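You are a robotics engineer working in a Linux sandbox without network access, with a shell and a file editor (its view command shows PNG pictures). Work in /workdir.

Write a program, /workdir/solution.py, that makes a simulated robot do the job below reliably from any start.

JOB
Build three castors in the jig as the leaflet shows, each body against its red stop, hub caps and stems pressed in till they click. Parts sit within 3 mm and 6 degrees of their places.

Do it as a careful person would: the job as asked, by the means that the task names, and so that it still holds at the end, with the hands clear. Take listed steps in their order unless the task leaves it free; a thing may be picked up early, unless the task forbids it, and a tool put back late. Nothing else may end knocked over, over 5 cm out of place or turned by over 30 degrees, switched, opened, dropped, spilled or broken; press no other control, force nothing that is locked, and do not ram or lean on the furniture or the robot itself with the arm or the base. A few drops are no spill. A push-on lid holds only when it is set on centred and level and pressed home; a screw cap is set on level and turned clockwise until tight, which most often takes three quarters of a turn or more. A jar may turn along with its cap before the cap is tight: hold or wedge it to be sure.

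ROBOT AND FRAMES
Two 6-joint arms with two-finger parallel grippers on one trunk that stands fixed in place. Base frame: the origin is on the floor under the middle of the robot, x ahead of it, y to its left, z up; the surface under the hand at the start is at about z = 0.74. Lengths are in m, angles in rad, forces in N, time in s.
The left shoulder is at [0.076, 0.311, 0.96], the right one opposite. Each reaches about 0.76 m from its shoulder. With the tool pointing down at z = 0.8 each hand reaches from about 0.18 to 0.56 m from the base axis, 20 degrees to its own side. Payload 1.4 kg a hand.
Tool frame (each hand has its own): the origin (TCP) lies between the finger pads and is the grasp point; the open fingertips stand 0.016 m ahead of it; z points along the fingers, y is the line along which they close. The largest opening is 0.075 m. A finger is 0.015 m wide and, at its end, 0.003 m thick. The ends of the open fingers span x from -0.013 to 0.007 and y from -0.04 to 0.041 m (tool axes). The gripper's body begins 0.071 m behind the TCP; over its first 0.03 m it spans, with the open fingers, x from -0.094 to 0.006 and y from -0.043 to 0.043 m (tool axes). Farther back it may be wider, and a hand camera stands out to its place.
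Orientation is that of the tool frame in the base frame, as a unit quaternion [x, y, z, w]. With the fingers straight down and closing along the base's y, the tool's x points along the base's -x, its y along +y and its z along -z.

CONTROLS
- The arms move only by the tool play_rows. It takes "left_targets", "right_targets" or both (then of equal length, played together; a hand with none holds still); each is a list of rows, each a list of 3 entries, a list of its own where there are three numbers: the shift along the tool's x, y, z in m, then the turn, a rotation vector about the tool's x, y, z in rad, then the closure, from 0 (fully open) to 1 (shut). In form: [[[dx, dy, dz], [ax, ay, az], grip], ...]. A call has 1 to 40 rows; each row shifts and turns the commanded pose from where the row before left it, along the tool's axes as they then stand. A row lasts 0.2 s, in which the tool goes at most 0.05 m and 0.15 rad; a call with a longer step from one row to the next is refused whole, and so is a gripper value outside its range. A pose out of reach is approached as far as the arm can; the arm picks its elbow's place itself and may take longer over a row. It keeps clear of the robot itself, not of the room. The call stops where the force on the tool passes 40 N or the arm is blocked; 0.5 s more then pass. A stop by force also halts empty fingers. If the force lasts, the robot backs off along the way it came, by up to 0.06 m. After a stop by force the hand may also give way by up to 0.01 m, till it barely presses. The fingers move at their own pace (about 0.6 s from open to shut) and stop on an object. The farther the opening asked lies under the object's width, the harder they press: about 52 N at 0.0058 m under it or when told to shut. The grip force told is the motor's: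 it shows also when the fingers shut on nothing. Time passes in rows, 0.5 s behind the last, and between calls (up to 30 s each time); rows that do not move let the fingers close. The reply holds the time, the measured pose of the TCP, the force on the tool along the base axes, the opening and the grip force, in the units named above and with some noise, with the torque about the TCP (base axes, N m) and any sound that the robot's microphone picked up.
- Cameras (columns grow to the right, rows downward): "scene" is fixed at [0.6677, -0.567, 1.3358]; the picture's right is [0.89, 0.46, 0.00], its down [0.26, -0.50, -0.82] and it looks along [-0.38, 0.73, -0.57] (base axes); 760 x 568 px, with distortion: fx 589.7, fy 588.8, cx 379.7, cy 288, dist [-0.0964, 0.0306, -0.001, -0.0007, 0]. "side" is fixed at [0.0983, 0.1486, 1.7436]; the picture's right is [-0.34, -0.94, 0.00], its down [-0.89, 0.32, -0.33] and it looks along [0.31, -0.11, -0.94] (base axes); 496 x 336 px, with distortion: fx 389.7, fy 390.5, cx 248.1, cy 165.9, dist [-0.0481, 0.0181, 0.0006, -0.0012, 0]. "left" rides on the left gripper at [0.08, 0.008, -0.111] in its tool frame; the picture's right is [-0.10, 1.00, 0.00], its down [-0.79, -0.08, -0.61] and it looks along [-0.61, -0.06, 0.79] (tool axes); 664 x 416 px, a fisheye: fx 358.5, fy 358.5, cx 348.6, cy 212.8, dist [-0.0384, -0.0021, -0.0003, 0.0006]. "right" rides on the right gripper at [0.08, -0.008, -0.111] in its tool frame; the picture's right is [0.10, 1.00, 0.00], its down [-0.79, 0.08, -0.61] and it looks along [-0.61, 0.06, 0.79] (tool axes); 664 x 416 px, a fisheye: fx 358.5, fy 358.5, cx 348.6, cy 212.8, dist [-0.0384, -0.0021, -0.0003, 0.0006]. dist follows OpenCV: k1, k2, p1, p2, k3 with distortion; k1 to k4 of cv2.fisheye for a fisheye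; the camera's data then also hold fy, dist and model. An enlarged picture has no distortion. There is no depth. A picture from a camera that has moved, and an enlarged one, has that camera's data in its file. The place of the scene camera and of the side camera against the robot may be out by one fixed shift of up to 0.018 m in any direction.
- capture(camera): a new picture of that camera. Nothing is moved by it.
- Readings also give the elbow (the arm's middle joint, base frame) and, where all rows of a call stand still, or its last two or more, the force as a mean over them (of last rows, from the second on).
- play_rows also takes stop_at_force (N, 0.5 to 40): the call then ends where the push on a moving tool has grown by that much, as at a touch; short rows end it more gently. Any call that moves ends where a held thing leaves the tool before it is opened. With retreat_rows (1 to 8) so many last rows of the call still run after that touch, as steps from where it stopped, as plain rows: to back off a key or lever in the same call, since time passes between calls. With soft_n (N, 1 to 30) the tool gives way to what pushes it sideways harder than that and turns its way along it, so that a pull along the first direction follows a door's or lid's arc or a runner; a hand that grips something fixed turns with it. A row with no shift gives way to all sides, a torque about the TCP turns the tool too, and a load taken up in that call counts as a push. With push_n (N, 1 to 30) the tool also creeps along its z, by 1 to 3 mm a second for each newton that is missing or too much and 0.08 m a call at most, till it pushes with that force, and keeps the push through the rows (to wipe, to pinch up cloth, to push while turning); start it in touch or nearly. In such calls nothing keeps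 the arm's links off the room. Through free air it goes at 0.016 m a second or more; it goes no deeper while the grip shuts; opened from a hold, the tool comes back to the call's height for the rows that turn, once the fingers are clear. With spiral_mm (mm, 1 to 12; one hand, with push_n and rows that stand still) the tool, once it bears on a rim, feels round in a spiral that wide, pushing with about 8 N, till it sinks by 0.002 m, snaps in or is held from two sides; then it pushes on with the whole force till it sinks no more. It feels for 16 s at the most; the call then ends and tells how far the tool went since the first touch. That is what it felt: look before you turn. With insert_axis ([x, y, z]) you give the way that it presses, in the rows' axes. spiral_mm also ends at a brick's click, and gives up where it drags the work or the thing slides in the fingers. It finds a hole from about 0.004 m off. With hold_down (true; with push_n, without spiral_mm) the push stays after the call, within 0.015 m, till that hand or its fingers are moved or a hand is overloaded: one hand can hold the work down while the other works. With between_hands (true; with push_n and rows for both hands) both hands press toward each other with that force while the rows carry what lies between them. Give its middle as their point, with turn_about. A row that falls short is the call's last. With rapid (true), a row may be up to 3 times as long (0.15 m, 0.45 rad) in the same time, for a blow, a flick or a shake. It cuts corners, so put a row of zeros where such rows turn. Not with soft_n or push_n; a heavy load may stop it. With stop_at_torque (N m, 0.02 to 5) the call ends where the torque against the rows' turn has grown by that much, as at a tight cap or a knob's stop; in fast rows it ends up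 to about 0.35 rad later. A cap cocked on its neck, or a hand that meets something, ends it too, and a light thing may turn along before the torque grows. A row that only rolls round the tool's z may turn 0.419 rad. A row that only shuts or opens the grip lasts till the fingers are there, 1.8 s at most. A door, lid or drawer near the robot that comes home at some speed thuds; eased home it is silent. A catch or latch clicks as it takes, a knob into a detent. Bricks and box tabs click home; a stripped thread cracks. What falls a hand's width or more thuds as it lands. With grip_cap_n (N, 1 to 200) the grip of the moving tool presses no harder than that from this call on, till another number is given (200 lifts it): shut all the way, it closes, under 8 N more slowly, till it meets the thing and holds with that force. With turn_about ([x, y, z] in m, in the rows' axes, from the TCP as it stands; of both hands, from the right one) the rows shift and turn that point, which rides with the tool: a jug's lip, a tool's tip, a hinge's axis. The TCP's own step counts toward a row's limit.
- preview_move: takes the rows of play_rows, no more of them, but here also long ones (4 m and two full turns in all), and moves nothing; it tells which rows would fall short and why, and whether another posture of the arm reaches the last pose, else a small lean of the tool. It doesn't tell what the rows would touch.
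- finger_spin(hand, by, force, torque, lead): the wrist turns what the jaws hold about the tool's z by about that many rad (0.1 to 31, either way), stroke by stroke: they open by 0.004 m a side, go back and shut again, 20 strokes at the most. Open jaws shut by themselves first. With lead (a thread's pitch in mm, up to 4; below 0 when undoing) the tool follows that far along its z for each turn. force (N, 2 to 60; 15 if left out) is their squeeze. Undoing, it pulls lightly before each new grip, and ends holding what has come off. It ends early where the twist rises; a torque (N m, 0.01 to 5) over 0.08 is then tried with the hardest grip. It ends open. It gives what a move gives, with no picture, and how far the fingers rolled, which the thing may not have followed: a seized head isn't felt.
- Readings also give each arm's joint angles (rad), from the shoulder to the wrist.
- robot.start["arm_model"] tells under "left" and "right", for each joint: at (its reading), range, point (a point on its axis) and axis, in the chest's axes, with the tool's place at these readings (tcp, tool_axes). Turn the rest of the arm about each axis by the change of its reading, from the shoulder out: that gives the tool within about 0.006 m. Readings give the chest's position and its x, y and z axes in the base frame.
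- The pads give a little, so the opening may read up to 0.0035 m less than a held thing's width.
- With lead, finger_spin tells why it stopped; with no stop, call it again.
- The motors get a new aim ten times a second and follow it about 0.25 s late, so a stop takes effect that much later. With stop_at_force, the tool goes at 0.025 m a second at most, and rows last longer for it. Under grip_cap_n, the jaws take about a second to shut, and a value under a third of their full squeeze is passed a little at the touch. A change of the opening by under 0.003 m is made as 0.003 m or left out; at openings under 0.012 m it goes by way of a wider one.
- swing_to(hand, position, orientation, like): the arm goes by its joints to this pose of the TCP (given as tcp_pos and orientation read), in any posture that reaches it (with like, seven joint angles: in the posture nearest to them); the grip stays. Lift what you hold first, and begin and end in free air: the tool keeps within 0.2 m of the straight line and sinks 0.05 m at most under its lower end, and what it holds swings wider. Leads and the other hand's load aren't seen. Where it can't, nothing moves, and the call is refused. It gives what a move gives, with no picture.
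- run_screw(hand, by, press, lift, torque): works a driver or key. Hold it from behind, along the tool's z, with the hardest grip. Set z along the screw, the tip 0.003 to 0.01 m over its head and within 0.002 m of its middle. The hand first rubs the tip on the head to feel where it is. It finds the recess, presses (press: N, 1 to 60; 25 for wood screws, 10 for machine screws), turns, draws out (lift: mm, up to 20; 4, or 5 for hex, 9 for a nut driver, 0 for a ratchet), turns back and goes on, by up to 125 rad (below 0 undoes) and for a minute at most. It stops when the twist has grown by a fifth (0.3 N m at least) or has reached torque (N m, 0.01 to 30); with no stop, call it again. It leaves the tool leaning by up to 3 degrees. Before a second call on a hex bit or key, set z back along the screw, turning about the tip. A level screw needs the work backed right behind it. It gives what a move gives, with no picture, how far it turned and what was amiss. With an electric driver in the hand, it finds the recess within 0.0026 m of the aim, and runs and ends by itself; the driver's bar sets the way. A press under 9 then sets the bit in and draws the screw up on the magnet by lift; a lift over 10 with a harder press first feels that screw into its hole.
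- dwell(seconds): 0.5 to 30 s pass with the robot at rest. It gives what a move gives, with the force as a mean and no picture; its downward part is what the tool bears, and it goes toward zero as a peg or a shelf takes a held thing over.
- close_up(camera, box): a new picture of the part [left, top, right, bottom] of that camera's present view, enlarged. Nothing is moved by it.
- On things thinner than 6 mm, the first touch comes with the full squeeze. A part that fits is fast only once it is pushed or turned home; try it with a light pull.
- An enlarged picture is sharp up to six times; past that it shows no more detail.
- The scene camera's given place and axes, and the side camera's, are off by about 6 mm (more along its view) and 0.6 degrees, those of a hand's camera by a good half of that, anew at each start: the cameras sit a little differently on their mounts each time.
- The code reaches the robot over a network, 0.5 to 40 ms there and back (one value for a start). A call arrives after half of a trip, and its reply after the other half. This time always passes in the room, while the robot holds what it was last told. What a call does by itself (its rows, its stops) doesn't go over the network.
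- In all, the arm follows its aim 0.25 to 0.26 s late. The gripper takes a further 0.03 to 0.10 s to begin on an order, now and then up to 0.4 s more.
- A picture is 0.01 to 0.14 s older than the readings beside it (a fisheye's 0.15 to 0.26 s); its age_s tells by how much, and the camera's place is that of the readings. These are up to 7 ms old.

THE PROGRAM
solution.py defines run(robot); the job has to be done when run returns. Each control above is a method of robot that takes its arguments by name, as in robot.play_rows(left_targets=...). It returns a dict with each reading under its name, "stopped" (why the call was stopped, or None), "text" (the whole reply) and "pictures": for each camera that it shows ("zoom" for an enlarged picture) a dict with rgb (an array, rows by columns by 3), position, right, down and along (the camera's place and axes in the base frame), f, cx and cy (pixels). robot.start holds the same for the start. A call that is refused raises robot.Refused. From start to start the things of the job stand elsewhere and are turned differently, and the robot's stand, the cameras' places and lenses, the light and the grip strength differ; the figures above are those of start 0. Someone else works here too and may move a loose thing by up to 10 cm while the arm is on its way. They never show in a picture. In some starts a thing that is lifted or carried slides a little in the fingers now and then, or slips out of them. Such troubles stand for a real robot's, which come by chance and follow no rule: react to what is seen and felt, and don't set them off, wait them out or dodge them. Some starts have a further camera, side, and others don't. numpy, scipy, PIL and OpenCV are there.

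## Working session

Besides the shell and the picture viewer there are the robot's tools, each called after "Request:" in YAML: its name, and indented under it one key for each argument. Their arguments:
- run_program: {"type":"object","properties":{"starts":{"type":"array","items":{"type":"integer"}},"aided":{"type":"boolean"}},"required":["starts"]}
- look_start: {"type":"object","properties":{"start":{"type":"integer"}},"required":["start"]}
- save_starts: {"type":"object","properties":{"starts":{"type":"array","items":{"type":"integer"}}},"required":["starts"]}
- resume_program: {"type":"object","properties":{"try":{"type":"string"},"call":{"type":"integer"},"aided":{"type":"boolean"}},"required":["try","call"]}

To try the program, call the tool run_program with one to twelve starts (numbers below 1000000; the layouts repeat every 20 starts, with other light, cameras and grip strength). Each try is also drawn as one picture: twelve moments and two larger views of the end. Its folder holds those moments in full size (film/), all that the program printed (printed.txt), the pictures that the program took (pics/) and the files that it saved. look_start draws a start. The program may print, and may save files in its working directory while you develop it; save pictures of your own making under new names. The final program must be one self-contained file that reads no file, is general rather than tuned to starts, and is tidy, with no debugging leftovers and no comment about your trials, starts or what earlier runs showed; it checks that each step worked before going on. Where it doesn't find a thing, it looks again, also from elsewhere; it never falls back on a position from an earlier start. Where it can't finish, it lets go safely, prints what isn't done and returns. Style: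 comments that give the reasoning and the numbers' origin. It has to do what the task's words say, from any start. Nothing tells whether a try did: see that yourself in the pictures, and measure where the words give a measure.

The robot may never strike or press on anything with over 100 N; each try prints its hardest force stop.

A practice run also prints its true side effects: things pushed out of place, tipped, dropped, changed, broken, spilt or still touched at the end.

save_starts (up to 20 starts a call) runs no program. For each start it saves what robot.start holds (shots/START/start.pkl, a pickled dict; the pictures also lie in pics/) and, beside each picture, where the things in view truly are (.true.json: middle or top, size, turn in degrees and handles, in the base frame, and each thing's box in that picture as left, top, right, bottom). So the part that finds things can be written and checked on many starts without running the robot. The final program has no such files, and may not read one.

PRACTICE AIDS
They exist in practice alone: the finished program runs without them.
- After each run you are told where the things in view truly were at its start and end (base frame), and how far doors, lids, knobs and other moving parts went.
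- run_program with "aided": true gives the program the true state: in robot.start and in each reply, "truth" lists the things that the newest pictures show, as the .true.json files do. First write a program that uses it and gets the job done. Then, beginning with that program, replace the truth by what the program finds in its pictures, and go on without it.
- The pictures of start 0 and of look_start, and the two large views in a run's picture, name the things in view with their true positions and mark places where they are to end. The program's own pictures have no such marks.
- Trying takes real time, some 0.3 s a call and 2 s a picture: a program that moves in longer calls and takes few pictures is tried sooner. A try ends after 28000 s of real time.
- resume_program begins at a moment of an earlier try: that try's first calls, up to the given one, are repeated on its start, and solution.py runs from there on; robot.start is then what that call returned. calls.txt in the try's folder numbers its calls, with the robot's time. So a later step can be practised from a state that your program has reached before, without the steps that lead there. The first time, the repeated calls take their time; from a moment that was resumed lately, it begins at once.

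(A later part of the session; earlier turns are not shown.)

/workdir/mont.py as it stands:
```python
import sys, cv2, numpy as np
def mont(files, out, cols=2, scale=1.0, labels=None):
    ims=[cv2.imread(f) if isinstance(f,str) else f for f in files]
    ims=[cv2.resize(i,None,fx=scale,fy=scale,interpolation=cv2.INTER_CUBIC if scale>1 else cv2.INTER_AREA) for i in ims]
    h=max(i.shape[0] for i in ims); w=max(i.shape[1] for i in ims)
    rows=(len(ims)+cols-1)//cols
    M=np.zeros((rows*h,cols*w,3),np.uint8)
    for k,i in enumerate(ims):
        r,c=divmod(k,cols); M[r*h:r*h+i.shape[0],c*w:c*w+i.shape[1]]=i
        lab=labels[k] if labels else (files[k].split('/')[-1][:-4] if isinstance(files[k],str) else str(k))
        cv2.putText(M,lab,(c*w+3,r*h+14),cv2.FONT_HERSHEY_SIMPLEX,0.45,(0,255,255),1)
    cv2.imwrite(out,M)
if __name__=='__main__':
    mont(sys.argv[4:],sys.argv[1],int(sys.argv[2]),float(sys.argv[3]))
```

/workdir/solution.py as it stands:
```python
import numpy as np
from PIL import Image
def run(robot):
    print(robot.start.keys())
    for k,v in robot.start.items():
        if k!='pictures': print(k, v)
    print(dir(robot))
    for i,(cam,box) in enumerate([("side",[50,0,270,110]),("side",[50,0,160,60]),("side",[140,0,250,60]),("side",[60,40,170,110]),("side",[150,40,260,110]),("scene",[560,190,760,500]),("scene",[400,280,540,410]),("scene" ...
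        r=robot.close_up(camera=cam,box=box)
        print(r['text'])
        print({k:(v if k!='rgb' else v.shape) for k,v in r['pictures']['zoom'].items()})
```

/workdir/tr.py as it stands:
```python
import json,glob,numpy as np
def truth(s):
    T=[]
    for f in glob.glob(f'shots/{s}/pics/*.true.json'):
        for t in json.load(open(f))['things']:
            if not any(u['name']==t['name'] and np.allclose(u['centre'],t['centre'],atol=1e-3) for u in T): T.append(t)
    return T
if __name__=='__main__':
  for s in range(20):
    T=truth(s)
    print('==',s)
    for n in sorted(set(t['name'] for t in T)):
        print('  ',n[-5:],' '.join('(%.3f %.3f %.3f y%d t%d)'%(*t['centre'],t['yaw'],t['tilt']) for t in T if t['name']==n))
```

```bash
cd /workdir; python3 - <<'EOF'
from tr import truth
import pickle, numpy as np
S=set()
for s in range(20):
    for t in truth(s): S.add((t['name'],tuple(t['size']),tuple(t.keys())))
for x in S: print(x)
for s in [0,1,5,14]:
    d=pickle.load(open(f'shots/{s}/start.pkl','rb'))
    for c in ['left','right']:
        p=d['pictures'][c]; 
        from scipy.spatial.transform import Rotation as R
        Rt=R.from_quat(d[c+'_orientation']).as_matrix()
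        print(s,c,{k:v for k,v in p.items() if k in('f','cx','cy','dist','fy')}, np.round(Rt.T@(p['position']-np.array(d[c+'_tcp_pos'])),4), np.round(Rt.T@p['along'],3),np.round(Rt.T@p['right'],3))
EOF
mkdir -p dev; cat > dev/base.py <<'EOF'
import numpy as np, pickle, time
from scipy.spatial.transform import Rotation as Rot

def pose(R, p):
    T = np.eye(4); T[:3,:3] = R; T[:3,3] = p
    return T
def inv(T):
    return pose(T[:3,:3].T, -T[:3,:3].T @ T[:3,3])
def rot(v):
    return Rot.from_rotvec(v).as_matrix()
def rotvec(R):
    return Rot.from_matrix(R).as_rotvec()
DOWN = np.diag([-1.0, 1.0, -1.0])
def tool_R(az, tilt):
    return rot([0,0,az]) @ rot([0,-tilt,0]) @ DOWN
J = [0,1,3,4,5,6]
class Kin:
    def __init__(self, m, chest):
        self.q0 = np.array(m['at'])[J]; self.lim = np.array(m['range'])[J]
        self.pt = np.array(m['point'])[J] + chest
        ax = np.array(m['axis'])[J]; self.ax = ax/np.linalg.norm(ax,axis=1)[:,None]
        U,_,V = np.linalg.svd(np.array(m['tool_axes']).T)
        self.T0 = pose(U@V, np.array(m['tcp'])+chest)
    def fk(self, q, jac=False):
        T = np.eye(4); A=[]; P=[]
        for i in range(6):
            A.append(T[:3,:3]@self.ax[i]); P.append(T[:3,:3]@self.pt[i]+T[:3,3])
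            R = rot(self.ax[i]*(q[i]-self.q0[i]))
            T = T @ pose(R, self.pt[i]-R@self.pt[i])
        T = T@self.T0
        if not jac: return T
        A=np.array(A); P=np.array(P)
        return T, np.vstack([np.cross(A, T[:3,3]-P).T, A.T])
    def ik(self, T, q=None, it=40):
        q = self.q0.copy() if q is None else np.array(q,float)
        for _ in range(it):
            F,Jm = self.fk(q,True)
            e = np.r_[T[:3,3]-F[:3,3], rotvec(T[:3,:3]@F[:3,:3].T)]
            if np.abs(e).max()<1e-6: return q,True
            dq = np.linalg.solve(Jm.T@Jm+1e-6*np.eye(6), Jm.T@e)
            dq *= min(1,0.4/np.abs(dq).max())
            q = np.clip(q+dq, self.lim[:,0], self.lim[:,1])
        return q,False
class Arm:
    def __init__(self, robot, side, log):
        self.robot=robot; self.side=side; self.log=log
        self.kin=Kin(robot.start['arm_model'][side], np.array([0,0,0.96]))
        self.take(robot.start); self.cmd=self.T.copy(); self.grip=0.0
    def take(self, r):
        s=self.side; self.r=r
        self.T=pose(Rot.from_quat(r[s+'_orientation']).as_matrix(), r[s+'_tcp_pos'])
        self.q=np.array(r[s+'_joint angles'])[J]; self.F=np.array(r[s+'_force'])
    def rows(self, Ts, tag='', **kw):
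        rows=[]; c=self.cmd
        for T in Ts:
            D=inv(c)@T; rows.append([D[:3,3].tolist(), rotvec(D[:3,:3]).tolist(), self.grip]); c=T
        for k in range(0,len(rows),40):
            r=self.robot.play_rows(**{self.side+'_targets':rows[k:k+40]}, **kw)
        self.cmd=c.copy(); self.take(r)
        self.log.append(dict(tag=tag,side=self.side,cmd=self.cmd.copy(),r={k:v for k,v in r.items() if k!='pictures'}))
        return r
    def line(self, T, step=0.03, turn=0.12, hold=0, tag='', **kw):
        d=T[:3,3]-self.cmd[:3,3]; w=rotvec(T[:3,:3]@self.cmd[:3,:3].T)
        n=int(max(1,np.ceil(np.linalg.norm(d)/step),np.ceil(np.linalg.norm(w)/turn)))
        Ts=[pose(rot(w*k/n)@self.cmd[:3,:3], self.cmd[:3,3]+d*k/n) for k in range(1,n+1)]
        return self.rows(Ts+[T]*hold, tag=tag, **kw)
    def err(self):
        return np.round(np.r_[(self.T[:3,3]-self.cmd[:3,3])*1000, np.degrees(rotvec(self.T[:3,:3]@self.cmd[:3,:3].T))],1)
    def shot(self, box=None, tag=''):
        r=self.robot.capture(camera=self.side) if box is None else self.robot.close_up(camera=self.side, box=box)
        p=list(r['pictures'].values())[0]
        self.log.append(dict(tag=tag,side=self.side,pic=p,T=self.T.copy(),q=self.q.copy(),r={k:v for k,v in r.items() if k!='pictures'}))
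        return p
EOF
cat > dev/e1.py <<'EOF'
def run(robot):
    log=[]
    L=Arm(robot,'left',log)
    np.set_printoptions(suppress=True,linewidth=200)
    r=L.line(L.cmd,hold=2); print(r['text'], list(r.keys()), list(r['pictures'].keys()) if r.get('pictures') else None)
    for k in range(3):
        L.line(L.cmd); print('still',L.err(),L.F)
    T=pose(tool_R(0,0.3),[0.42,0.25,0.90])
    r=L.line(T); print('moved',L.err(),L.F, r['time_s'])
    for k in range(3):
        r=L.line(L.cmd); print('still',L.err(),L.F,r['time_s'])
    for ax in range(3):
        for sgn,n in ((1,8),(-1,16),(1,8)):
            for k in range(n):
                T=L.cmd.copy(); T[ax,3]+=0.001*sgn
                L.line(T,tag='step'); 
                qc,_=L.kin.ik(L.cmd,L.q); qm,_=L.kin.ik(L.T,L.q)
                print(ax,sgn,np.round(L.T[:3,3]*1000,1),L.err(),L.F,np.round((qm-qc)*1000,1))
    r=robot.capture(camera='left'); print(r['text'], list(r.keys()))
    pickle.dump(log,open('log.pkl','wb'))
EOF
cat dev/base.py dev/e1.py > solution.py
```

```text
('castor body', (0.054, 0.018, 0.06), ('name', 'centre', 'size', 'yaw', 'tilt', 'foot_top_z', 'box'))
('hub cap', (0.022, 0.022, 0.012), ('name', 'centre', 'size', 'yaw', 'tilt', 'foot_top_z', 'box'))
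('castor stem', (0.016, 0.016, 0.046), ('name', 'centre', 'size', 'yaw', 'tilt', 'foot_top_z', 'box'))
('castor axle', (0.02, 0.02, 0.063), ('name', 'centre', 'size', 'yaw', 'tilt', 'foot_top_z'))
('castor wheel', (0.05, 0.05, 0.017), ('name', 'centre', 'size', 'yaw', 'tilt', 'foot_top_z'))
('hub cap', (0.022, 0.022, 0.012), ('name', 'centre', 'size', 'yaw', 'tilt', 'foot_top_z'))
('castor axle', (0.02, 0.02, 0.063), ('name', 'centre', 'size', 'yaw', 'tilt', 'foot_top_z', 'box'))
('castor wheel', (0.05, 0.05, 0.017), ('name', 'centre', 'size', 'yaw', 'tilt', 'foot_top_z', 'box'))
0 left {'f': 358.5, 'cx': 348.6, 'cy': 212.8, 'fy': 358.5, 'dist': array([-0.0384, -0.0021, -0.0003,  0.0006])} [ 0.0807  0.0084 -0.1119] [-0.609 -0.058  0.791] [-0.097  0.995 -0.001]
0 right {'f': 358.5, 'cx': 348.6, 'cy': 212.8, 'fy': 358.5, 'dist': array([-0.0384, -0.0021, -0.0003,  0.0006])} [ 0.0806 -0.0077 -0.1106] [-0.607  0.061  0.792] [ 0.099  0.995 -0.001]
1 left {'f': 358.5, 'cx': 348.6, 'cy': 212.8, 'fy': 358.5, 'dist': array([-0.0384, -0.0021, -0.0003,  0.0006])} [ 0.08    0.0081 -0.1119] [-0.609 -0.057  0.791] [-0.096  0.995 -0.002]
1 right {'f': 358.5, 'cx': 348.6, 'cy': 212.8, 'fy': 358.5, 'dist': array([-0.0384, -0.0021, -0.0003,  0.0006])} [ 0.0807 -0.0076 -0.1106] [-0.61   0.059  0.79 ] [0.097 0.995 0.   ]
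5 left {'f': 358.5, 'cx': 348.6, 'cy': 212.8, 'fy': 358.5, 'dist': array([-0.0384, -0.0021, -0.0003,  0.0006])} [ 0.0804  0.0077 -0.1116] [-0.61  -0.059  0.79 ] [-0.097  0.995 -0.001]
5 right {'f': 358.5, 'cx': 348.6, 'cy': 212.8, 'fy': 358.5, 'dist': array([-0.0384, -0.0021, -0.0003,  0.0006])} [ 0.0801 -0.008  -0.1106] [-0.61   0.059  0.79 ] [0.096 0.995 0.   ]
14 left {'f': 358.5, 'cx': 348.6, 'cy': 212.8, 'fy': 358.5, 'dist': array([-0.0384, -0.0021, -0.0003,  0.0006])} [ 0.0804  0.0081 -0.112 ] [-0.61  -0.059  0.791] [-0.096  0.995  0.   ]
14 right {'f': 358.5, 'cx': 348.6, 'cy': 212.8, 'fy': 358.5, 'dist': array([-0.0384, -0.0021, -0.0003,  0.0006])} [ 0.08   -0.0076 -0.1102] [-0.609  0.059  0.791] [0.097 0.995 0.001]
```

Request:
run_program:
  starts: [0]

```text
start 0: the program ran to its end; ended at 77 s after 105 calls; force stops 0; side effects: none; picture: runs/003_start0/film.png
truly, at the start (base frame, m): castor axle middle [0.306, 0.005, 0.78], turned -144.0 degrees; castor wheel middle [0.35, 0.415, 0.757], turned -90.0 degrees; castor wheel middle [0.35, 0.335, 0.757], turned -90.0 degrees; castor body middle [0.36, -0.062, 0.758], turned -90.0 degrees; castor axle middle [0.307, -0.147, 0.78], turned -175.0 degrees; castor wheel middle [0.43, 0.415, 0.757], turned -90.0 degrees; castor wheel middle [0.43, 0.335, 0.757], turned -90.0 degrees; castor body middle [0.45, -0.062, 0.758], turned -90.0 degrees; castor axle middle [0.528, -0.153, 0.78], turned -54.0 degrees; castor wheel middle [0.51, 0.415, 0.757], turned -90.0 degrees; castor wheel middle [0.51, 0.335, 0.757], turned -90.0 degrees; castor body middle [0.54, -0.062, 0.758], turned -90.0 degrees; hub cap middle [0.6, 0.19, 0.755], turned -90.0 degrees; castor stem middle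 [0.592, 0.406, 0.766], turned -90.0 degrees; hub cap middle [0.6, 0.13, 0.755], turned -90.0 degrees; castor stem middle [0.592, 0.351, 0.766], turned -90.0 degrees
truly, at the end (base frame, m): castor axle middle [0.306, 0.005, 0.78], turned -144.0 degrees; castor wheel middle [0.35, 0.415, 0.757], turned -90.0 degrees; castor wheel middle [0.35, 0.335, 0.757], turned -90.0 degrees; castor body middle [0.36, -0.062, 0.758], turned -90.0 degrees; castor axle middle [0.307, -0.147, 0.78], turned -175.0 degrees; castor wheel middle [0.43, 0.415, 0.757], turned -90.0 degrees; castor wheel middle [0.43, 0.335, 0.757], turned -90.0 degrees; castor body middle [0.45, -0.062, 0.758], turned -90.0 degrees; castor axle middle [0.528, -0.153, 0.78], turned -54.0 degrees; castor wheel middle [0.51, 0.415, 0.757], turned -90.0 degrees; castor wheel middle [0.51, 0.335, 0.757], turned -90.0 degrees; castor body middle [0.54, -0.062, 0.758], turned -90.0 degrees; hub cap middle [0.6, 0.19, 0.755], turned -90.0 degrees; castor stem middle [0.592, 0.406, 0.766], turned -90.0 degrees; hub cap middle [0.6, 0.13, 0.755], turned -90.0 degrees; castor stem middle [0.592, 0.351, 0.766], turned -90.0 degrees
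  903.9] [-2.1 -1.  -2.1 -0.   0.3  0.1] [ 0.3 -0.6 -0.2] [ 3.2 -0.8  9.1 -3.3  0.5  5.2]
2 -1 [417.9 249.  903.8] [-2.1 -1.  -1.2 -0.   0.3  0.1] [-0.2 -1.  -0.6] [ 3.2 -1.7  6.5  0.2  0.5  5.2]
2 -1 [418.5 249.  903.9] [-1.5 -1.  -0.1 -0.   0.2  0.1] [ 0.1 -0.8  0.9] [ 3.1 -2.3  3.1  2.3  0.8  5. ]
2 -1 [419.2 248.9 904. ] [-0.8 -1.1  1.  -0.1  0.1  0.1] [ 0.8 -0.3  0. ] [ 2.3 -2.8 -0.6  4.2 -1.1  4.5]
2 -1 [419.7 249.  903.7] [-0.3 -1.   1.7 -0.1 -0.2  0.2] [ 0.9 -0.4  0.9] [ 2.  -5.1 -0.   2.  -0.4  6. ]
2 -1 [420.3 248.8 903.5] [ 0.3 -1.2  2.5 -0.1 -0.2  0.2] [-0.1 -0.6  1.3] [ 2.3 -3.9 -4.8  5.3 -0.2  6.3]
2 -1 [421.3 248.9 903.5] [ 1.3 -1.1  3.5 -0.1 -0.5  0.2] [-0.4 -0.6  0.9] [ 2.  -6.5 -4.9  2.1  0.5  5.8]
2 -1 [421.  248.6 902.4] [ 1.  -1.4  3.4 -0.1 -0.4  0.2] [-0.2  0.   1. ] [ 2.8 -5.7 -5.8  4.2  0.5  6.7]
2 -1 [420.9 248.6 902.4] [ 0.9 -1.4  4.4 -0.1 -0.4  0.2] [ 0.8 -0.5  1.4] [ 2.9 -7.1 -8.1  7.9  0.5  6.7]
2 -1 [420.3 248.9 901.2] [ 0.3 -1.1  4.2 -0.1 -0.4  0.2] [ 0.5 -1.   0.6] [ 2.3 -9.3 -4.4  6.4  0.3  6.1]
2 -1 [420.4 248.8 899.9] [ 0.4 -1.2  3.9 -0.1 -0.5  0.2] [-0.2  1.1  0.4] [  2.7 -10.2  -1.7   2.7   0.7   6.4]
2 -1 [420.1 249.2 899.4] [ 0.1 -0.8  4.4 -0.1 -0.5  0.2] [0.2 0.6 0.7] [  1.7 -12.1  -1.3   4.2   0.4   5.5]
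2 -1 [420.7 249.  898.9] [ 0.7 -1.   4.9 -0.1 -0.6  0.1] [0.  0.3 2. ] [  2.2 -12.1  -3.2   4.    0.5   3.9]
2 -1 [421.1 249.  898.4] [ 1.1 -1.   5.4 -0.1 -0.6  0.1] [0.1 0.1 0.6] [  2.1 -11.3  -6.3   6.3   0.5   3.8]
2 -1 [421.7 249.1 897.2] [ 1.7 -0.9  5.2 -0.1 -0.6  0.1] [-0.4 -1.6  2.5] [ 1.5 -9.  -8.4  6.1  0.3  3.3]
2 1 [421.7 249.1 897.1] [ 1.7 -0.9  4.1 -0.1 -0.6  0.1] [-1.  -0.7  1.5] [ 1.5 -7.7 -5.5  2.   0.3  3.3]
2 1 [421.7 249.1 897.2] [ 1.7 -0.9  3.2 -0.1 -0.6  0.1] [-0.8  0.5  0. ] [ 1.5 -6.7 -3.2 -1.5  0.3  3.3]
2 1 [421.3 249.2 897.3] [ 1.3 -0.8  2.3 -0.1 -0.6  0.1] [ 1.1 -0.9  0.2] [ 1.4 -7.1  1.2 -5.3  0.3  3.2]
2 1 [421.3 249.  897.2] [ 1.3 -1.   1.2 -0.1 -0.6  0.2] [-1.8  0.6  0.3] [ 1.9 -5.8  4.  -9.4  0.7  5.6]
2 1 [421.  249.2 897.2] [ 1.  -0.8  0.2 -0.1 -0.5  0.2] [-1.2  0.1  0.1] [  1.3  -4.2   5.8 -10.9   0.3   5.1]
2 1 [420.4 249.3 897.2] [ 0.4 -0.7 -0.8 -0.1 -0.4  0.2] [-1.8 -0.5 -0.4] [  1.1  -3.7   9.  -12.7  -0.    5. ]
2 1 [419.6 249.5 897. ] [-0.4 -0.5 -2.  -0.  -0.2  0.2] [-0.9  0.3 -0.6] [  1.5  -1.5  10.6 -11.9   1.5   5.3]
2 1 [419.  249.4 897.1] [-1.  -0.6 -2.9 -0.  -0.1  0.1] [-1.1  0.2 -1.6] [  2.   -1.   13.4 -13.3   1.    3.9]
taken ['stopped', 'text', 'taken', 'pictures']
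```

```bash
cd /workdir; ls runs/*; cat runs/003*/printed.txt
```

```text
runs/002_start0:
calls.txt
film
film.png
pics
printed.txt
solution.py

runs/003_start0:
calls.txt
film
film.png
log.pkl
pics
printed.txt
solution.py
time_s: 1.2
left_tcp_pos: [0.257, 0.4716, 0.9938]
left_orientation: [-0.002, 1.0, 0.006, -0.001]
left_force: [-0.3, -0.6, 0.2]
left_mean force: [0.06, -0.06, 0.0]
left_ft_torque: [0.0, -0.01, 0.02]
left_opening: 0.075
left_finger_force: 0.0
left_joint angles: [-0.613, 0.086, 0.0, 1.682, 1.367, 1.583, -0.609]
left_elbow: [0.095, 0.3239, 1.2232]
right_tcp_pos: [0.3063, -0.1326, 1.0028]
right_orientation: [-0.001, 1.0, 0.001, 0.002]
right_force: [0.2, 0.1, -0.3]
right_mean force: [0.05, 0.03, 0.12]
right_ft_torque: [0.0, -0.02, 0.05]
right_opening: 0.075
right_finger_force: 0.0
right_joint angles: [0.524, 0.243, 0.0, 1.461, 1.433, 1.571, 0.52]
right_elbow: [0.1318, -0.258, 1.216]
left joints allow a turn about the tool's z of: [1.396, -2.793]
chest position: [-0.0001, -0.0001, 0.96]
chest axes: [[1.0, 0.0, 0.0], [0.0, 1.0, 0.0], [0.0, 0.0, 1.0]] ['stopped', 'text', 'time_s', 'left_tcp_pos', 'left_orientation', 'left_force', 'left_mean force', 'left_ft_torque', 'left_opening', 'left_finger_force', 'left_joint angles', 'left_elbow', 'right_tcp_pos', 'right_orientation', 'right_force', 'right_mean force', 'right_ft_torque', 'right_opening', 'right_finger_force', 'right_joint angles', 'right_elbow', "left joints allow a turn about the tool's z of", 'chest position', 'chest axes', 'pictures'] None
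still [0.1 0.  0.  0.  0.  0. ] [-0.5  0.2 -0.1]
still [0.1 0.  0.  0.  0.  0. ] [ 0.1 -0.4 -0.5]
still [0.1 0.  0.  0.  0.  0. ] [0.5 0.1 0.1]
moved [-3.1  0.   0.8 -0.3  0.3 -0.4] [1.7 0.6 0.9] 5.8
still [-1.8 -0.3  1.1 -0.2 -0.1 -0.4] [-0.3 -0.1  0.7] 6.5
still [-1.8 -0.3  1.1 -0.2 -0.1 -0.4] [0.  0.3 0.7] 7.2
still [-1.8 -0.3  1.  -0.2 -0.1 -0.4] [-0.1  0.1  0.3] 8.0
0 1 [418.3 249.9 901. ] [-2.7 -0.1  1.  -0.2 -0.1 -0.4] [-2.7  0.5  0.1] [ -0.2 -12.   11.7  -1.3  -4.7  -5.6]
0 1 [418.7 250.  900.9] [-3.3  0.   0.9 -0.2 -0.1 -0.4] [-3.4  0.8 -0.6] [ -0.2 -14.2  14.9  -2.4  -4.7  -5.6]
0 1 [420.6 249.7 900.6] [-2.4 -0.3  0.6 -0.2 -0.1 -0.4] [-1.  -0.3  0.2] [  0.3 -10.4  11.3  -2.6  -4.6  -5.2]
0 1 [421.2 249.8 900.4] [-2.8 -0.2  0.4 -0.2 -0.1 -0.4] [-2.7 -0.2  0.1] [  0.1 -11.7  13.9  -3.8  -4.6  -5.3]
0 1 [423.3 249.3 901.2] [-1.7 -0.7  1.2 -0.3 -0.3 -0.4] [-5.2  1.1 -1.9] [  0.4 -12.2  11.7  -5.7  -6.   -4.9]
0 1 [424.4 249.1 901.1] [-1.6 -0.9  1.1 -0.3 -0.4 -0.4] [-3.   1.4 -1.3] [  1.  -13.3  13.9  -8.7  -5.5  -4.3]
0 1 [426.2 249.3 901. ] [-0.8 -0.7  1.  -0.3 -0.4 -0.4] [-1.8 -0.2 -0.6] [  0.2 -10.4  10.6  -8.3  -5.8  -5.2]
0 1 [427.1 249.3 901. ] [-0.9 -0.7  1.  -0.3 -0.5 -0.3] [-2.4  0.1  0. ] [  0.2 -12.4  13.5 -11.1  -5.2  -3.2]
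0 -1 [427.1 249.3 901.1] [ 0.1 -0.7  1.1 -0.3 -0.5 -0.3] [ 0.3 -0.7  0.3] [-0.1 -8.9  8.5 -9.6 -5.3 -3.6]
0 -1 [427.  248.9 901.1] [ 1.  -1.1  1.1 -0.3 -0.5 -0.4] [ 0.6 -0.1  0. ] [ 0.7 -5.4  3.9 -8.5 -5.4 -4.7]
0 -1 [427.  249.1 901.1] [ 2.  -0.9  1.1 -0.3 -0.5 -0.4] [ 1.2 -0.7  1. ] [-0.2 -1.9 -0.7 -7.4 -5.6 -5.6]
0 -1 [425.6 249.5 900.1] [ 1.6 -0.5  0.1 -0.3 -0.3 -0.3] [ 1.5 -0.4  1. ] [-1.5  0.8 -0.7 -6.2 -6.2 -4.7]
0 -1 [424.7 249.3 899.3] [ 1.7 -0.7 -0.7 -0.2 -0.2 -0.4] [ 1.7 -1.   0.8] [-0.1  4.2 -2.3 -5.6 -4.4 -5.6]
0 -1 [422.5 249.6 897.5] [ 0.5 -0.4 -2.5 -0.2  0.3 -0.4] [ 2.8  0.  -0.7] [-1.   8.4 -1.2 -3.  -5.7 -6.1]
0 -1 [421.1 249.7 896.4] [ 0.1 -0.3 -3.6 -0.1  0.5 -0.1] [-1.   0.7 -1.1] [-0.6 11.6 -1.3 -1.8 -3.6 -2. ]
0 -1 [419.9 249.8 896.6] [-0.1 -0.2 -3.4 -0.2  0.5 -0.1] [ 3.9 -0.3  0.4] [-1.8 10.4 -0.5 -1.8 -5.9 -2.8]
0 -1 [418.7 250.  896.8] [-0.3  0.  -3.2 -0.1  0.5 -0.1] [ 4.7 -0.8 -0.1] [-1.3  9.6 -0.3 -0.9 -3.8 -2.6]
0 -1 [418.3 250.2 896.9] [ 0.3  0.2 -3.1 -0.1  0.5 -0.1] [ 2.2 -0.1 -0.3] [-2.1 11.6 -3.2  0.  -4.  -3.4]
0 -1 [417.  250.1 897.6] [ 0.   0.1 -2.4 -0.2  0.5 -0.1] [ 3.1 -0.1  0.3] [-2.7  9.5 -3.4  1.9 -6.2 -3.6]
0 -1 [415.  250.2 896.6] [-1.   0.2 -3.4 -0.1  0.8 -0.1] [ 2.7  0.3 -0.1] [-1.9 10.8 -1.4  3.1 -4.6 -3. ]
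0 -1 [414.6 250.  896.9] [-0.4  0.  -3.1 -0.2  0.6 -0.1] [ 4.3 -0.9 -0.3] [-2.4 10.9 -2.3  1.8 -6.4 -3.3]
0 -1 [413.7 250.4 897.3] [-0.3  0.4 -2.7 -0.2  0.6 -0.1] [ 3.3  0.4 -0.2] [-3.6 10.6 -3.6  3.3 -6.7 -4.4]
0 -1 [412.8 250.2 897. ] [-0.2  0.2 -3.  -0.2  0.8 -0.1] [2.5 0.2 0.9] [-3.2 13.  -5.7  4.9 -6.9 -4. ]
0 -1 [411.4 249.7 897.6] [-0.6 -0.3 -2.4 -0.2  0.6 -0.1] [ 3.6 -0.1 -1. ] [-1.5  9.5 -3.4  4.3 -6.2 -2.4]
0 1 [411.9 250.3 897.3] [-1.1  0.3 -2.7 -0.2  0.6 -0. ] [-0.9  0.7  0. ] [-3.1  7.7  0.1  2.5 -6.3 -2. ]
0 1 [411.9 250.2 897.4] [-2.1  0.2 -2.6 -0.2  0.6 -0. ] [ 0.6  0.5 -1. ] [-2.4  4.1  4.3  2.  -6.1 -1.3]
0 1 [412.  250.  897.3] [-3.   0.  -2.7 -0.2  0.6 -0. ] [-2.   0.9 -0.9] [-1.5  1.1  8.6  0.7 -5.9 -0.4]
0 1 [413.  250.6 897.9] [-3.   0.6 -2.1 -0.2  0.5  0.1] [-4.2  0.8 -1.4] [-3.1 -1.8 10.1 -0.1 -5.7 -0.1]
0 1 [413.7 250.1 898.7] [-3.3  0.1 -1.3 -0.2  0.3 -0. ] [-1.4 -0.1 -0.1] [-1.2 -6.9 13.7 -2.6 -4.9 -0.4]
0 1 [415.4 250.  900. ] [-2.6  0.   0.  -0.2 -0.1  0.1] [-2.9 -0.1 -0.2] [ -0.9 -10.7  14.   -4.8  -3.7   1.6]
0 1 [417.  249.4 900.7] [-2.  -0.6  0.7 -0.3 -0.2 -0.2] [-3.   0.9 -0.1] [ -0.1 -11.1  12.   -5.   -5.8  -1.3]
0 1 [418.2 249.7 900.6] [-1.8 -0.3  0.6 -0.2 -0.2 -0. ] [-3.1  0.6 -0.4] [ -0.1 -10.2  11.2  -4.8  -3.5   0.3]
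1 1 [418.3 250.1 900.7] [-1.7 -0.9  0.7 -0.2 -0.2 -0. ] [-3.7  1.2 -0.2] [ 1.5 -9.7 10.1 -4.2 -3.   1.9]
1 1 [418.6 250.4 900.6] [-1.4 -1.6  0.6 -0.2 -0.2  0.1] [-3.5  0.  -0.9] [ 3.2 -8.1  8.5 -4.  -2.2  5.5]
1 1 [418.6 251.2 900.6] [-1.4 -1.8  0.6 -0.2 -0.2  0.1] [-0.9 -0.2 -0.3] [ 3.8 -8.   8.4 -4.  -2.1  6. ]
1 1 [419.  252.2 900.7] [-1.  -1.8  0.7 -0.1 -0.2  0.1] [-1.3 -0.6 -0.1] [ 4.5 -6.5  5.9 -2.8  0.1  6.5]
1 1 [418.9 253.  900.7] [-1.1 -2.   0.7 -0.1 -0.2  0.1] [-2.4 -0.8  0. ] [ 5.1 -6.8  6.3 -2.8  0.3  7.1]
1 1 [419.  254.1 900.5] [-1.  -1.9  0.5 -0.1 -0.2  0.1] [-1.5 -0.2 -0.5] [ 4.8 -6.3  6.4 -3.5  0.2  6.7]
1 1 [419.3 255.6 900.8] [-0.7 -1.4  0.8 -0.1 -0.2  0.2] [-1.4  0.1 -0.2] [ 3.2 -5.8  4.6 -2.1 -0.   7.2]
1 1 [419.5 256.9 900.8] [-0.5 -1.1  0.8 -0.1 -0.2  0.2] [-1.8  0.5  0.1] [ 2.3 -5.2  3.8 -2.  -0.3  6.3]
1 -1 [419.1 256.3 900.7] [-0.9 -0.7  0.7 -0.  -0.2  0.1] [-2.  -0.4 -0.4] [ 2.4 -6.5  5.9 -2.6  1.4  4.1]
1 -1 [419.1 256.  900.8] [-0.9  0.   0.8 -0.  -0.2  0.1] [-2.5  0.3  0.2] [ 0.4 -6.9  6.  -2.4  0.8  2.3]
1 -1 [419.1 255.  900.6] [-0.9  0.   0.6 -0.  -0.3 -0. ] [-1.4  0.4 -0.4] [ 0.6 -8.3  9.  -5.9  0.8  0.4]
1 -1 [419.1 254.2 900.7] [-0.9  0.2  0.7 -0.1 -0.2 -0. ] [-3.2 -0.2 -0.2] [-1.  -7.1  6.7 -3.2 -1.8 -0.8]
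1 -1 [419.2 254.1 900.7] [-0.8  1.1  0.7 -0.1 -0.3 -0. ] [-1.9  1.2 -0.7] [-3.4 -8.9  9.3 -6.  -2.3 -3.2]
1 -1 [419.  252.7 900.7] [-1.   0.7  0.7 -0.1 -0.3 -0. ] [-1.8  0.8 -0.2] [-2.2 -9.4  9.9 -6.1 -1.9 -2. ]
1 -1 [419.  251.5 900.6] [-1.   0.5  0.6 -0.2 -0.3 -0.1] [-1.8  1.2 -0.8] [-2.5 -9.4 10.4 -6.9 -4.3 -4. ]
1 -1 [419.5 250.7 900.8] [-0.5  0.7  0.8 -0.2 -0.3 -0. ] [-2.5 -0.5 -1.2] [-3.3 -8.   7.7 -5.7 -4.2 -2.8]
1 -1 [419.4 249.  900.8] [-0.6  0.   0.8 -0.3 -0.3 -0.1] [-3.5  1.3 -0.2] [-2.3 -8.2  8.1 -6.  -5.8 -1.5]
1 -1 [419.3 247.3 900.6] [-0.7 -0.7  0.6 -0.3 -0.3 -0.2] [-2.3  0.2  0. ] [-0.1 -8.   8.6 -6.7 -5.5 -1.5]
1 -1 [419.3 247.3 900.6] [-0.7  0.3  0.6 -0.3 -0.3 -0.2] [-2.2  0.6 -0.4] [-2.9 -8.5  9.3 -7.  -6.3 -4.1]
1 -1 [419.8 246.3 900.8] [-0.2  0.3  0.8 -0.3 -0.3 -0.1] [-3.9  0.1 -1.1] [-3.2 -7.   6.5 -5.7 -6.1 -2.4]
1 -1 [419.5 245.5 900.8] [-0.5  0.5  0.8 -0.3 -0.4 -0.1] [-2.8  0.7 -1.2] [-3.5 -9.8 10.5 -8.8 -5.8 -2.8]
1 -1 [419.4 244.8 901. ] [-0.6  0.8  1.  -0.3 -0.4 -0.2] [-2.8  0.5 -0.7] [ -4.2 -10.6  10.6  -8.3  -6.3  -5.4]
1 -1 [419.1 243.7 900.9] [-0.9  0.7  0.9 -0.3 -0.4 -0.2] [-3.5  0.7 -0.5] [ -3.7 -11.5  12.2  -9.   -6.2  -5. ]
1 -1 [419.2 242.6 900.8] [-0.8  0.6  0.8 -0.3 -0.4 -0.2] [-2.   1.3 -1.3] [ -3.5 -11.   12.   -9.3  -6.1  -4.8]
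1 1 [419.3 242.8 900.8] [-0.7 -0.2  0.8 -0.3 -0.4 -0.1] [-2.4  0.4 -0.2] [ -1.4 -10.2  10.9  -8.9  -5.2  -0.8]
1 1 [419.4 243.4 901. ] [-0.6 -0.6  1.  -0.3 -0.4 -0.1] [-2.   1.1 -0.1] [-0.4 -9.8  9.6 -7.9 -4.9  0.2]
1 1 [419.5 243.7 901. ] [-0.5 -1.3  1.  -0.4 -0.4  0.1] [-1.8  0.   0.6] [ 1.4 -9.   8.6 -7.5 -4.1  3.9]
1 1 [419.4 244.5 901. ] [-0.6 -1.5  1.  -0.4 -0.4  0.1] [-1.4 -0.3 -0.1] [ 2.  -9.3  8.9 -7.5 -3.9  4.5]
1 1 [419.6 245.1 900.8] [-0.4 -1.9  0.8 -0.4 -0.4  0.1] [-1.9  0.1 -0.4] [ 3.  -8.1  8.2 -8.  -3.6  5.4]
1 1 [419.6 245.7 901.3] [-0.4 -2.3  1.3 -0.4 -0.4  0.1] [ 1.3  0.  -0.3] [ 4.1 -8.4  6.5 -5.9 -3.3  6.5]
1 1 [419.9 246.6 901. ] [-0.1 -2.4  1.  -0.1 -0.4  0.1] [-1.  -0.9  0.5] [ 6.2 -6.5  5.2 -5.9  1.2  7.9]
1 1 [419.9 248.  901.1] [-0.1 -2.   1.1 -0.1 -0.4  0.1] [ 0.8 -0.8 -0.2] [ 5.1 -6.8  5.2 -5.6  0.8  6.8]
2 1 [419.5 248.4 901.1] [-0.5 -1.6  0.1 -0.1 -0.3  0.2] [-1.3  0.1  0. ] [ 3.9 -5.8  7.7 -7.2  0.5  7.7]
2 1 [419.2 249.  901. ] [-0.8 -1.  -1.  -0.  -0.1  0.2] [-0.4 -0.2 -0.9] [ 3.  -2.2  7.1 -5.7  1.6  6.7]
2 1 [419.2 249.  901. ] [-0.8 -1.  -2.  -0.  -0.1  0.2] [-0.5 -0.4 -0.3] [ 3.  -1.2  9.9 -9.5  1.6  6.7]
2 1 [418.5 248.7 900.8] [-1.5 -1.3 -3.2 -0.1 -0.1  0.2] [-1.1  0.3 -1.1] [  3.1  -2.5  16.6 -15.2  -0.3   7.2]
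2 1 [418.6 248.9 902.1] [-1.4 -1.1 -2.9 -0.   0.1  0.1] [-3.7  0.7 -1. ] [  3.5  -0.7  12.7 -10.9   1.2   5.3]
2 1 [418.1 248.8 902.7] [-1.9 -1.2 -3.3 -0.   0.3  0.1] [-1.8  0.3 -1.6] [ 3.7  1.3 11.4 -7.6  0.7  5.7]
2 1 [418.2 249.2 903.2] [-1.8 -0.8 -3.8 -0.   0.3  0.1] [-1.8 -0.2 -0.8] [ 2.5  1.9 12.6 -9.5  0.4  4.6]
2 1 [417.8 249.  903.9] [-2.2 -1.  -4.1 -0.   0.3  0.1] [-1.6 -0.1 -1.1] [  3.2   0.8  15.3 -11.    0.6   5.3]
2 -1 [417.8 249.  903.9] [-2.2 -1.  -3.1 -0.   0.3  0.1] [-0.6 -1.3 -0.6] [ 3.2 -0.2 12.4 -7.2  0.6  5.3]
2 -1 [417.9 249.  903.9] [-2.1 -1.  -2.1 -0.   0.3  0.1] [ 0.3 -0.6 -0.2] [ 3.2 -0.8  9.1 -3.3  0.5  5.2]
2 -1 [417.9 249.  903.8] [-2.1 -1.  -1.2 -0.   0.3  0.1] [-0.2 -1.  -0.6] [ 3.2 -1.7  6.5  0.2  0.5  5.2]
2 -1 [418.5 249.  903.9] [-1.5 -1.  -0.1 -0.   0.2  0.1] [ 0.1 -0.8  0.9] [ 3.1 -2.3  3.1  2.3  0.8  5. ]
2 -1 [419.2 248.9 904. ] [-0.8 -1.1  1.  -0.1  0.1  0.1] [ 0.8 -0.3  0. ] [ 2.3 -2.8 -0.6  4.2 -1.1  4.5]
2 -1 [419.7 249.  903.7] [-0.3 -1.   1.7 -0.1 -0.2  0.2] [ 0.9 -0.4  0.9] [ 2.  -5.1 -0.   2.  -0.4  6. ]
2 -1 [420.3 248.8 903.5] [ 0.3 -1.2  2.5 -0.1 -0.2  0.2] [-0.1 -0.6  1.3] [ 2.3 -3.9 -4.8  5.3 -0.2  6.3]
2 -1 [421.3 248.9 903.5] [ 1.3 -1.1  3.5 -0.1 -0.5  0.2] [-0.4 -0.6  0.9] [ 2.  -6.5 -4.9  2.1  0.5  5.8]
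2 -1 [421.  248.6 902.4] [ 1.  -1.4  3.4 -0.1 -0.4  0.2] [-0.2  0.   1. ] [ 2.8 -5.7 -5.8  4.2  0.5  6.7]
2 -1 [420.9 248.6 902.4] [ 0.9 -1.4  4.4 -0.1 -0.4  0.2] [ 0.8 -0.5  1.4] [ 2.9 -7.1 -8.1  7.9  0.5  6.7]
2 -1 [420.3 248.9 901.2] [ 0.3 -1.1  4.2 -0.1 -0.4  0.2] [ 0.5 -1.   0.6] [ 2.3 -9.3 -4.4  6.4  0.3  6.1]
2 -1 [420.4 248.8 899.9] [ 0.4 -1.2  3.9 -0.1 -0.5  0.2] [-0.2  1.1  0.4] [  2.7 -10.2  -1.7   2.7   0.7   6.4]
2 -1 [420.1 249.2 899.4] [ 0.1 -0.8  4.4 -0.1 -0.5  0.2] [0.2 0.6 0.7] [  1.7 -12.1  -1.3   4.2   0.4   5.5]
2 -1 [420.7 249.  898.9] [ 0.7 -1.   4.9 -0.1 -0.6  0.1] [0.  0.3 2. ] [  2.2 -12.1  -3.2   4.    0.5   3.9]
2 -1 [421.1 249.  898.4] [ 1.1 -1.   5.4 -0.1 -0.6  0.1] [0.1 0.1 0.6] [  2.1 -11.3  -6.3   6.3   0.5   3.8]
2 -1 [421.7 249.1 897.2] [ 1.7 -0.9  5.2 -0.1 -0.6  0.1] [-0.4 -1.6  2.5] [ 1.5 -9.  -8.4  6.1  0.3  3.3]
2 1 [421.7 249.1 897.1] [ 1.7 -0.9  4.1 -0.1 -0.6  0.1] [-1.  -0.7  1.5] [ 1.5 -7.7 -5.5  2.   0.3  3.3]
2 1 [421.7 249.1 897.2] [ 1.7 -0.9  3.2 -0.1 -0.6  0.1] [-0.8  0.5  0. ] [ 1.5 -6.7 -3.2 -1.5  0.3  3.3]
2 1 [421.3 249.2 897.3] [ 1.3 -0.8  2.3 -0.1 -0.6  0.1] [ 1.1 -0.9  0.2] [ 1.4 -7.1  1.2 -5.3  0.3  3.2]
2 1 [421.3 249.  897.2] [ 1.3 -1.   1.2 -0.1 -0.6  0.2] [-1.8  0.6  0.3] [ 1.9 -5.8  4.  -9.4  0.7  5.6]
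2 1 [421.  249.2 897.2] [ 1.  -0.8  0.2 -0.1 -0.5  0.2] [-1.2  0.1  0.1] [  1.3  -4.2   5.8 -10.9   0.3   5.1]
2 1 [420.4 249.3 897.2] [ 0.4 -0.7 -0.8 -0.1 -0.4  0.2] [-1.8 -0.5 -0.4] [  1.1  -3.7   9.  -12.7  -0.    5. ]
2 1 [419.6 249.5 897. ] [-0.4 -0.5 -2.  -0.  -0.2  0.2] [-0.9  0.3 -0.6] [  1.5  -1.5  10.6 -11.9   1.5   5.3]
2 1 [419.  249.4 897.1] [-1.  -0.6 -2.9 -0.  -0.1  0.1] [-1.1  0.2 -1.6] [  2.   -1.   13.4 -13.3   1.    3.9]
taken ['stopped', 'text', 'taken', 'pictures']
```

```bash
cd /workdir; cat > dev/e2.py <<'EOF'
def run(robot):
    log=[]
    L=Arm(robot,'left',log)
    def views(p,az,tilt,tag,boxes=()):
        L.line(pose(tool_R(az,tilt),p),hold=3,tag=tag)
        L.shot(tag=tag)
        for b in boxes: L.shot(box=b,tag=tag)
    mid=[250,130,450,255]
    views([0.43,0.375,0.90],0,0,'wheels')
    views([0.43,0.335,0.80],0,0,'wheel',[[240,130,460,330]])
    robot.close_up(camera='scene',box=[400,100,620,300])
    views([0.43,0.335,0.86],0,0,'wheel')
    views([0.48,0.16,0.92],0,0.1,'jig')
    views([0.48,0.16,0.85],0,0.1,'jig',[[250,180,450,330]])
    robot.close_up(camera='scene',box=[380,150,620,350])
    views([0.48,0.16,0.84],0,0.45,'jig')
    robot.close_up(camera='scene',box=[380,150,620,350])
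    views([0.48,0.16,0.86],-1.2,0.0,'jig')
    robot.close_up(camera='scene',box=[380,150,620,350])
    views([0.57,0.35,0.85],0,0.35,'stem')
    views([0.585,0.351,0.80],0,0.35,'stem',[[270,170,430,290]])
    views([0.57,0.35,0.87],0,0.35,'stem')
    views([0.57,0.19,0.87],0,0.5,'cap')
    views([0.44,0.16,0.90],0,0.2,'cap')
    L.grip=1.0
    views([0.44,0.16,0.90],0,0.2,'shut',[mid])
    robot.close_up(camera='scene',box=[360,100,600,300])
    L.grip=0.0
    views([0.44,-0.03,0.88],0,0.2,'body')
    views([0.45,-0.062,0.81],0,0.4,'body',[[240,130,460,330]])
    views([0.44,-0.03,0.90],0,0.2,'body')
    pickle.dump(log,open('log.pkl','wb'))
    print([ (l['tag'],l['r']['stopped']) for l in log if l['r']['stopped']])
EOF
cat dev/base.py dev/e2.py > solution.py
```

```text
(no output)
```

Request:
run_program:
  starts: [0]

```text
start 0: the program ran to its end; ended at 33 s after 42 calls; force stops 0; side effects: none; picture: runs/004_start0/film.png
truly, at the start (base frame, m): castor axle middle [0.306, 0.005, 0.78], turned -144.0 degrees; castor wheel middle [0.35, 0.415, 0.757], turned -90.0 degrees; castor wheel middle [0.35, 0.335, 0.757], turned -90.0 degrees; castor body middle [0.36, -0.062, 0.758], turned -90.0 degrees; castor axle middle [0.307, -0.147, 0.78], turned -175.0 degrees; castor wheel middle [0.43, 0.415, 0.757], turned -90.0 degrees; castor wheel middle [0.43, 0.335, 0.757], turned -90.0 degrees; castor body middle [0.45, -0.062, 0.758], turned -90.0 degrees; castor axle middle [0.528, -0.153, 0.78], turned -54.0 degrees; castor wheel middle [0.51, 0.415, 0.757], turned -90.0 degrees; castor wheel middle [0.51, 0.335, 0.757], turned -90.0 degrees; castor body middle [0.54, -0.062, 0.758], turned -90.0 degrees; hub cap middle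 [0.6, 0.19, 0.755], turned -90.0 degrees; castor stem middle [0.592, 0.406, 0.766], turned -90.0 degrees; hub cap middle [0.6, 0.13, 0.755], turned -90.0 degrees; castor stem middle [0.592, 0.351, 0.766], turned -90.0 degrees
truly, at the end (base frame, m): castor axle middle [0.306, 0.005, 0.78], turned -144.0 degrees; castor wheel middle [0.35, 0.415, 0.757], turned -90.0 degrees; castor wheel middle [0.35, 0.335, 0.757], turned -90.0 degrees; castor body middle [0.36, -0.062, 0.758], turned -90.0 degrees; castor axle middle [0.307, -0.147, 0.78], turned -175.0 degrees; castor wheel middle [0.43, 0.415, 0.757], turned -90.0 degrees; castor wheel middle [0.43, 0.335, 0.757], turned -90.0 degrees; castor body middle [0.45, -0.062, 0.758], turned -90.0 degrees; castor axle middle [0.528, -0.153, 0.78], turned -54.0 degrees; castor wheel middle [0.51, 0.415, 0.757], turned -90.0 degrees; castor wheel middle [0.51, 0.335, 0.757], turned -90.0 degrees; castor body middle [0.54, -0.062, 0.758], turned -90.0 degrees; hub cap middle [0.6, 0.19, 0.755], turned -90.0 degrees; castor stem middle [0.592, 0.406, 0.766], turned -90.0 degrees; hub cap middle [0.6, 0.13, 0.755], turned -90.0 degrees; castor stem middle [0.592, 0.351, 0.766], turned -90.0 degrees
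[]
```

```bash
cd /workdir; ls runs/004*/pics | grep png | tr '\n' ' '; python3 mont.py tmp/a.png 3 0.9 $(ls runs/004*/pics/*left.png | tail -n +2 | head -15); python3 mont.py tmp/b.png 3 0.85 runs/004*/pics/*zoom.png
```

```text
000_left.png 000_right.png 000_scene.png 000_side.png 002_left.png 004_left.png 005_zoom.png 006_zoom.png 009_left.png 011_left.png 013_left.png 014_zoom.png 015_zoom.png 018_left.png 019_zoom.png 021_left.png 022_zoom.png 025_left.png 027_left.png 028_zoom.png 030_left.png 033_left.png 035_left.png 037_left.png 038_zoom.png 039_zoom.png 042_left.png 044_left.png 045_zoom.png 047_left.png 
```

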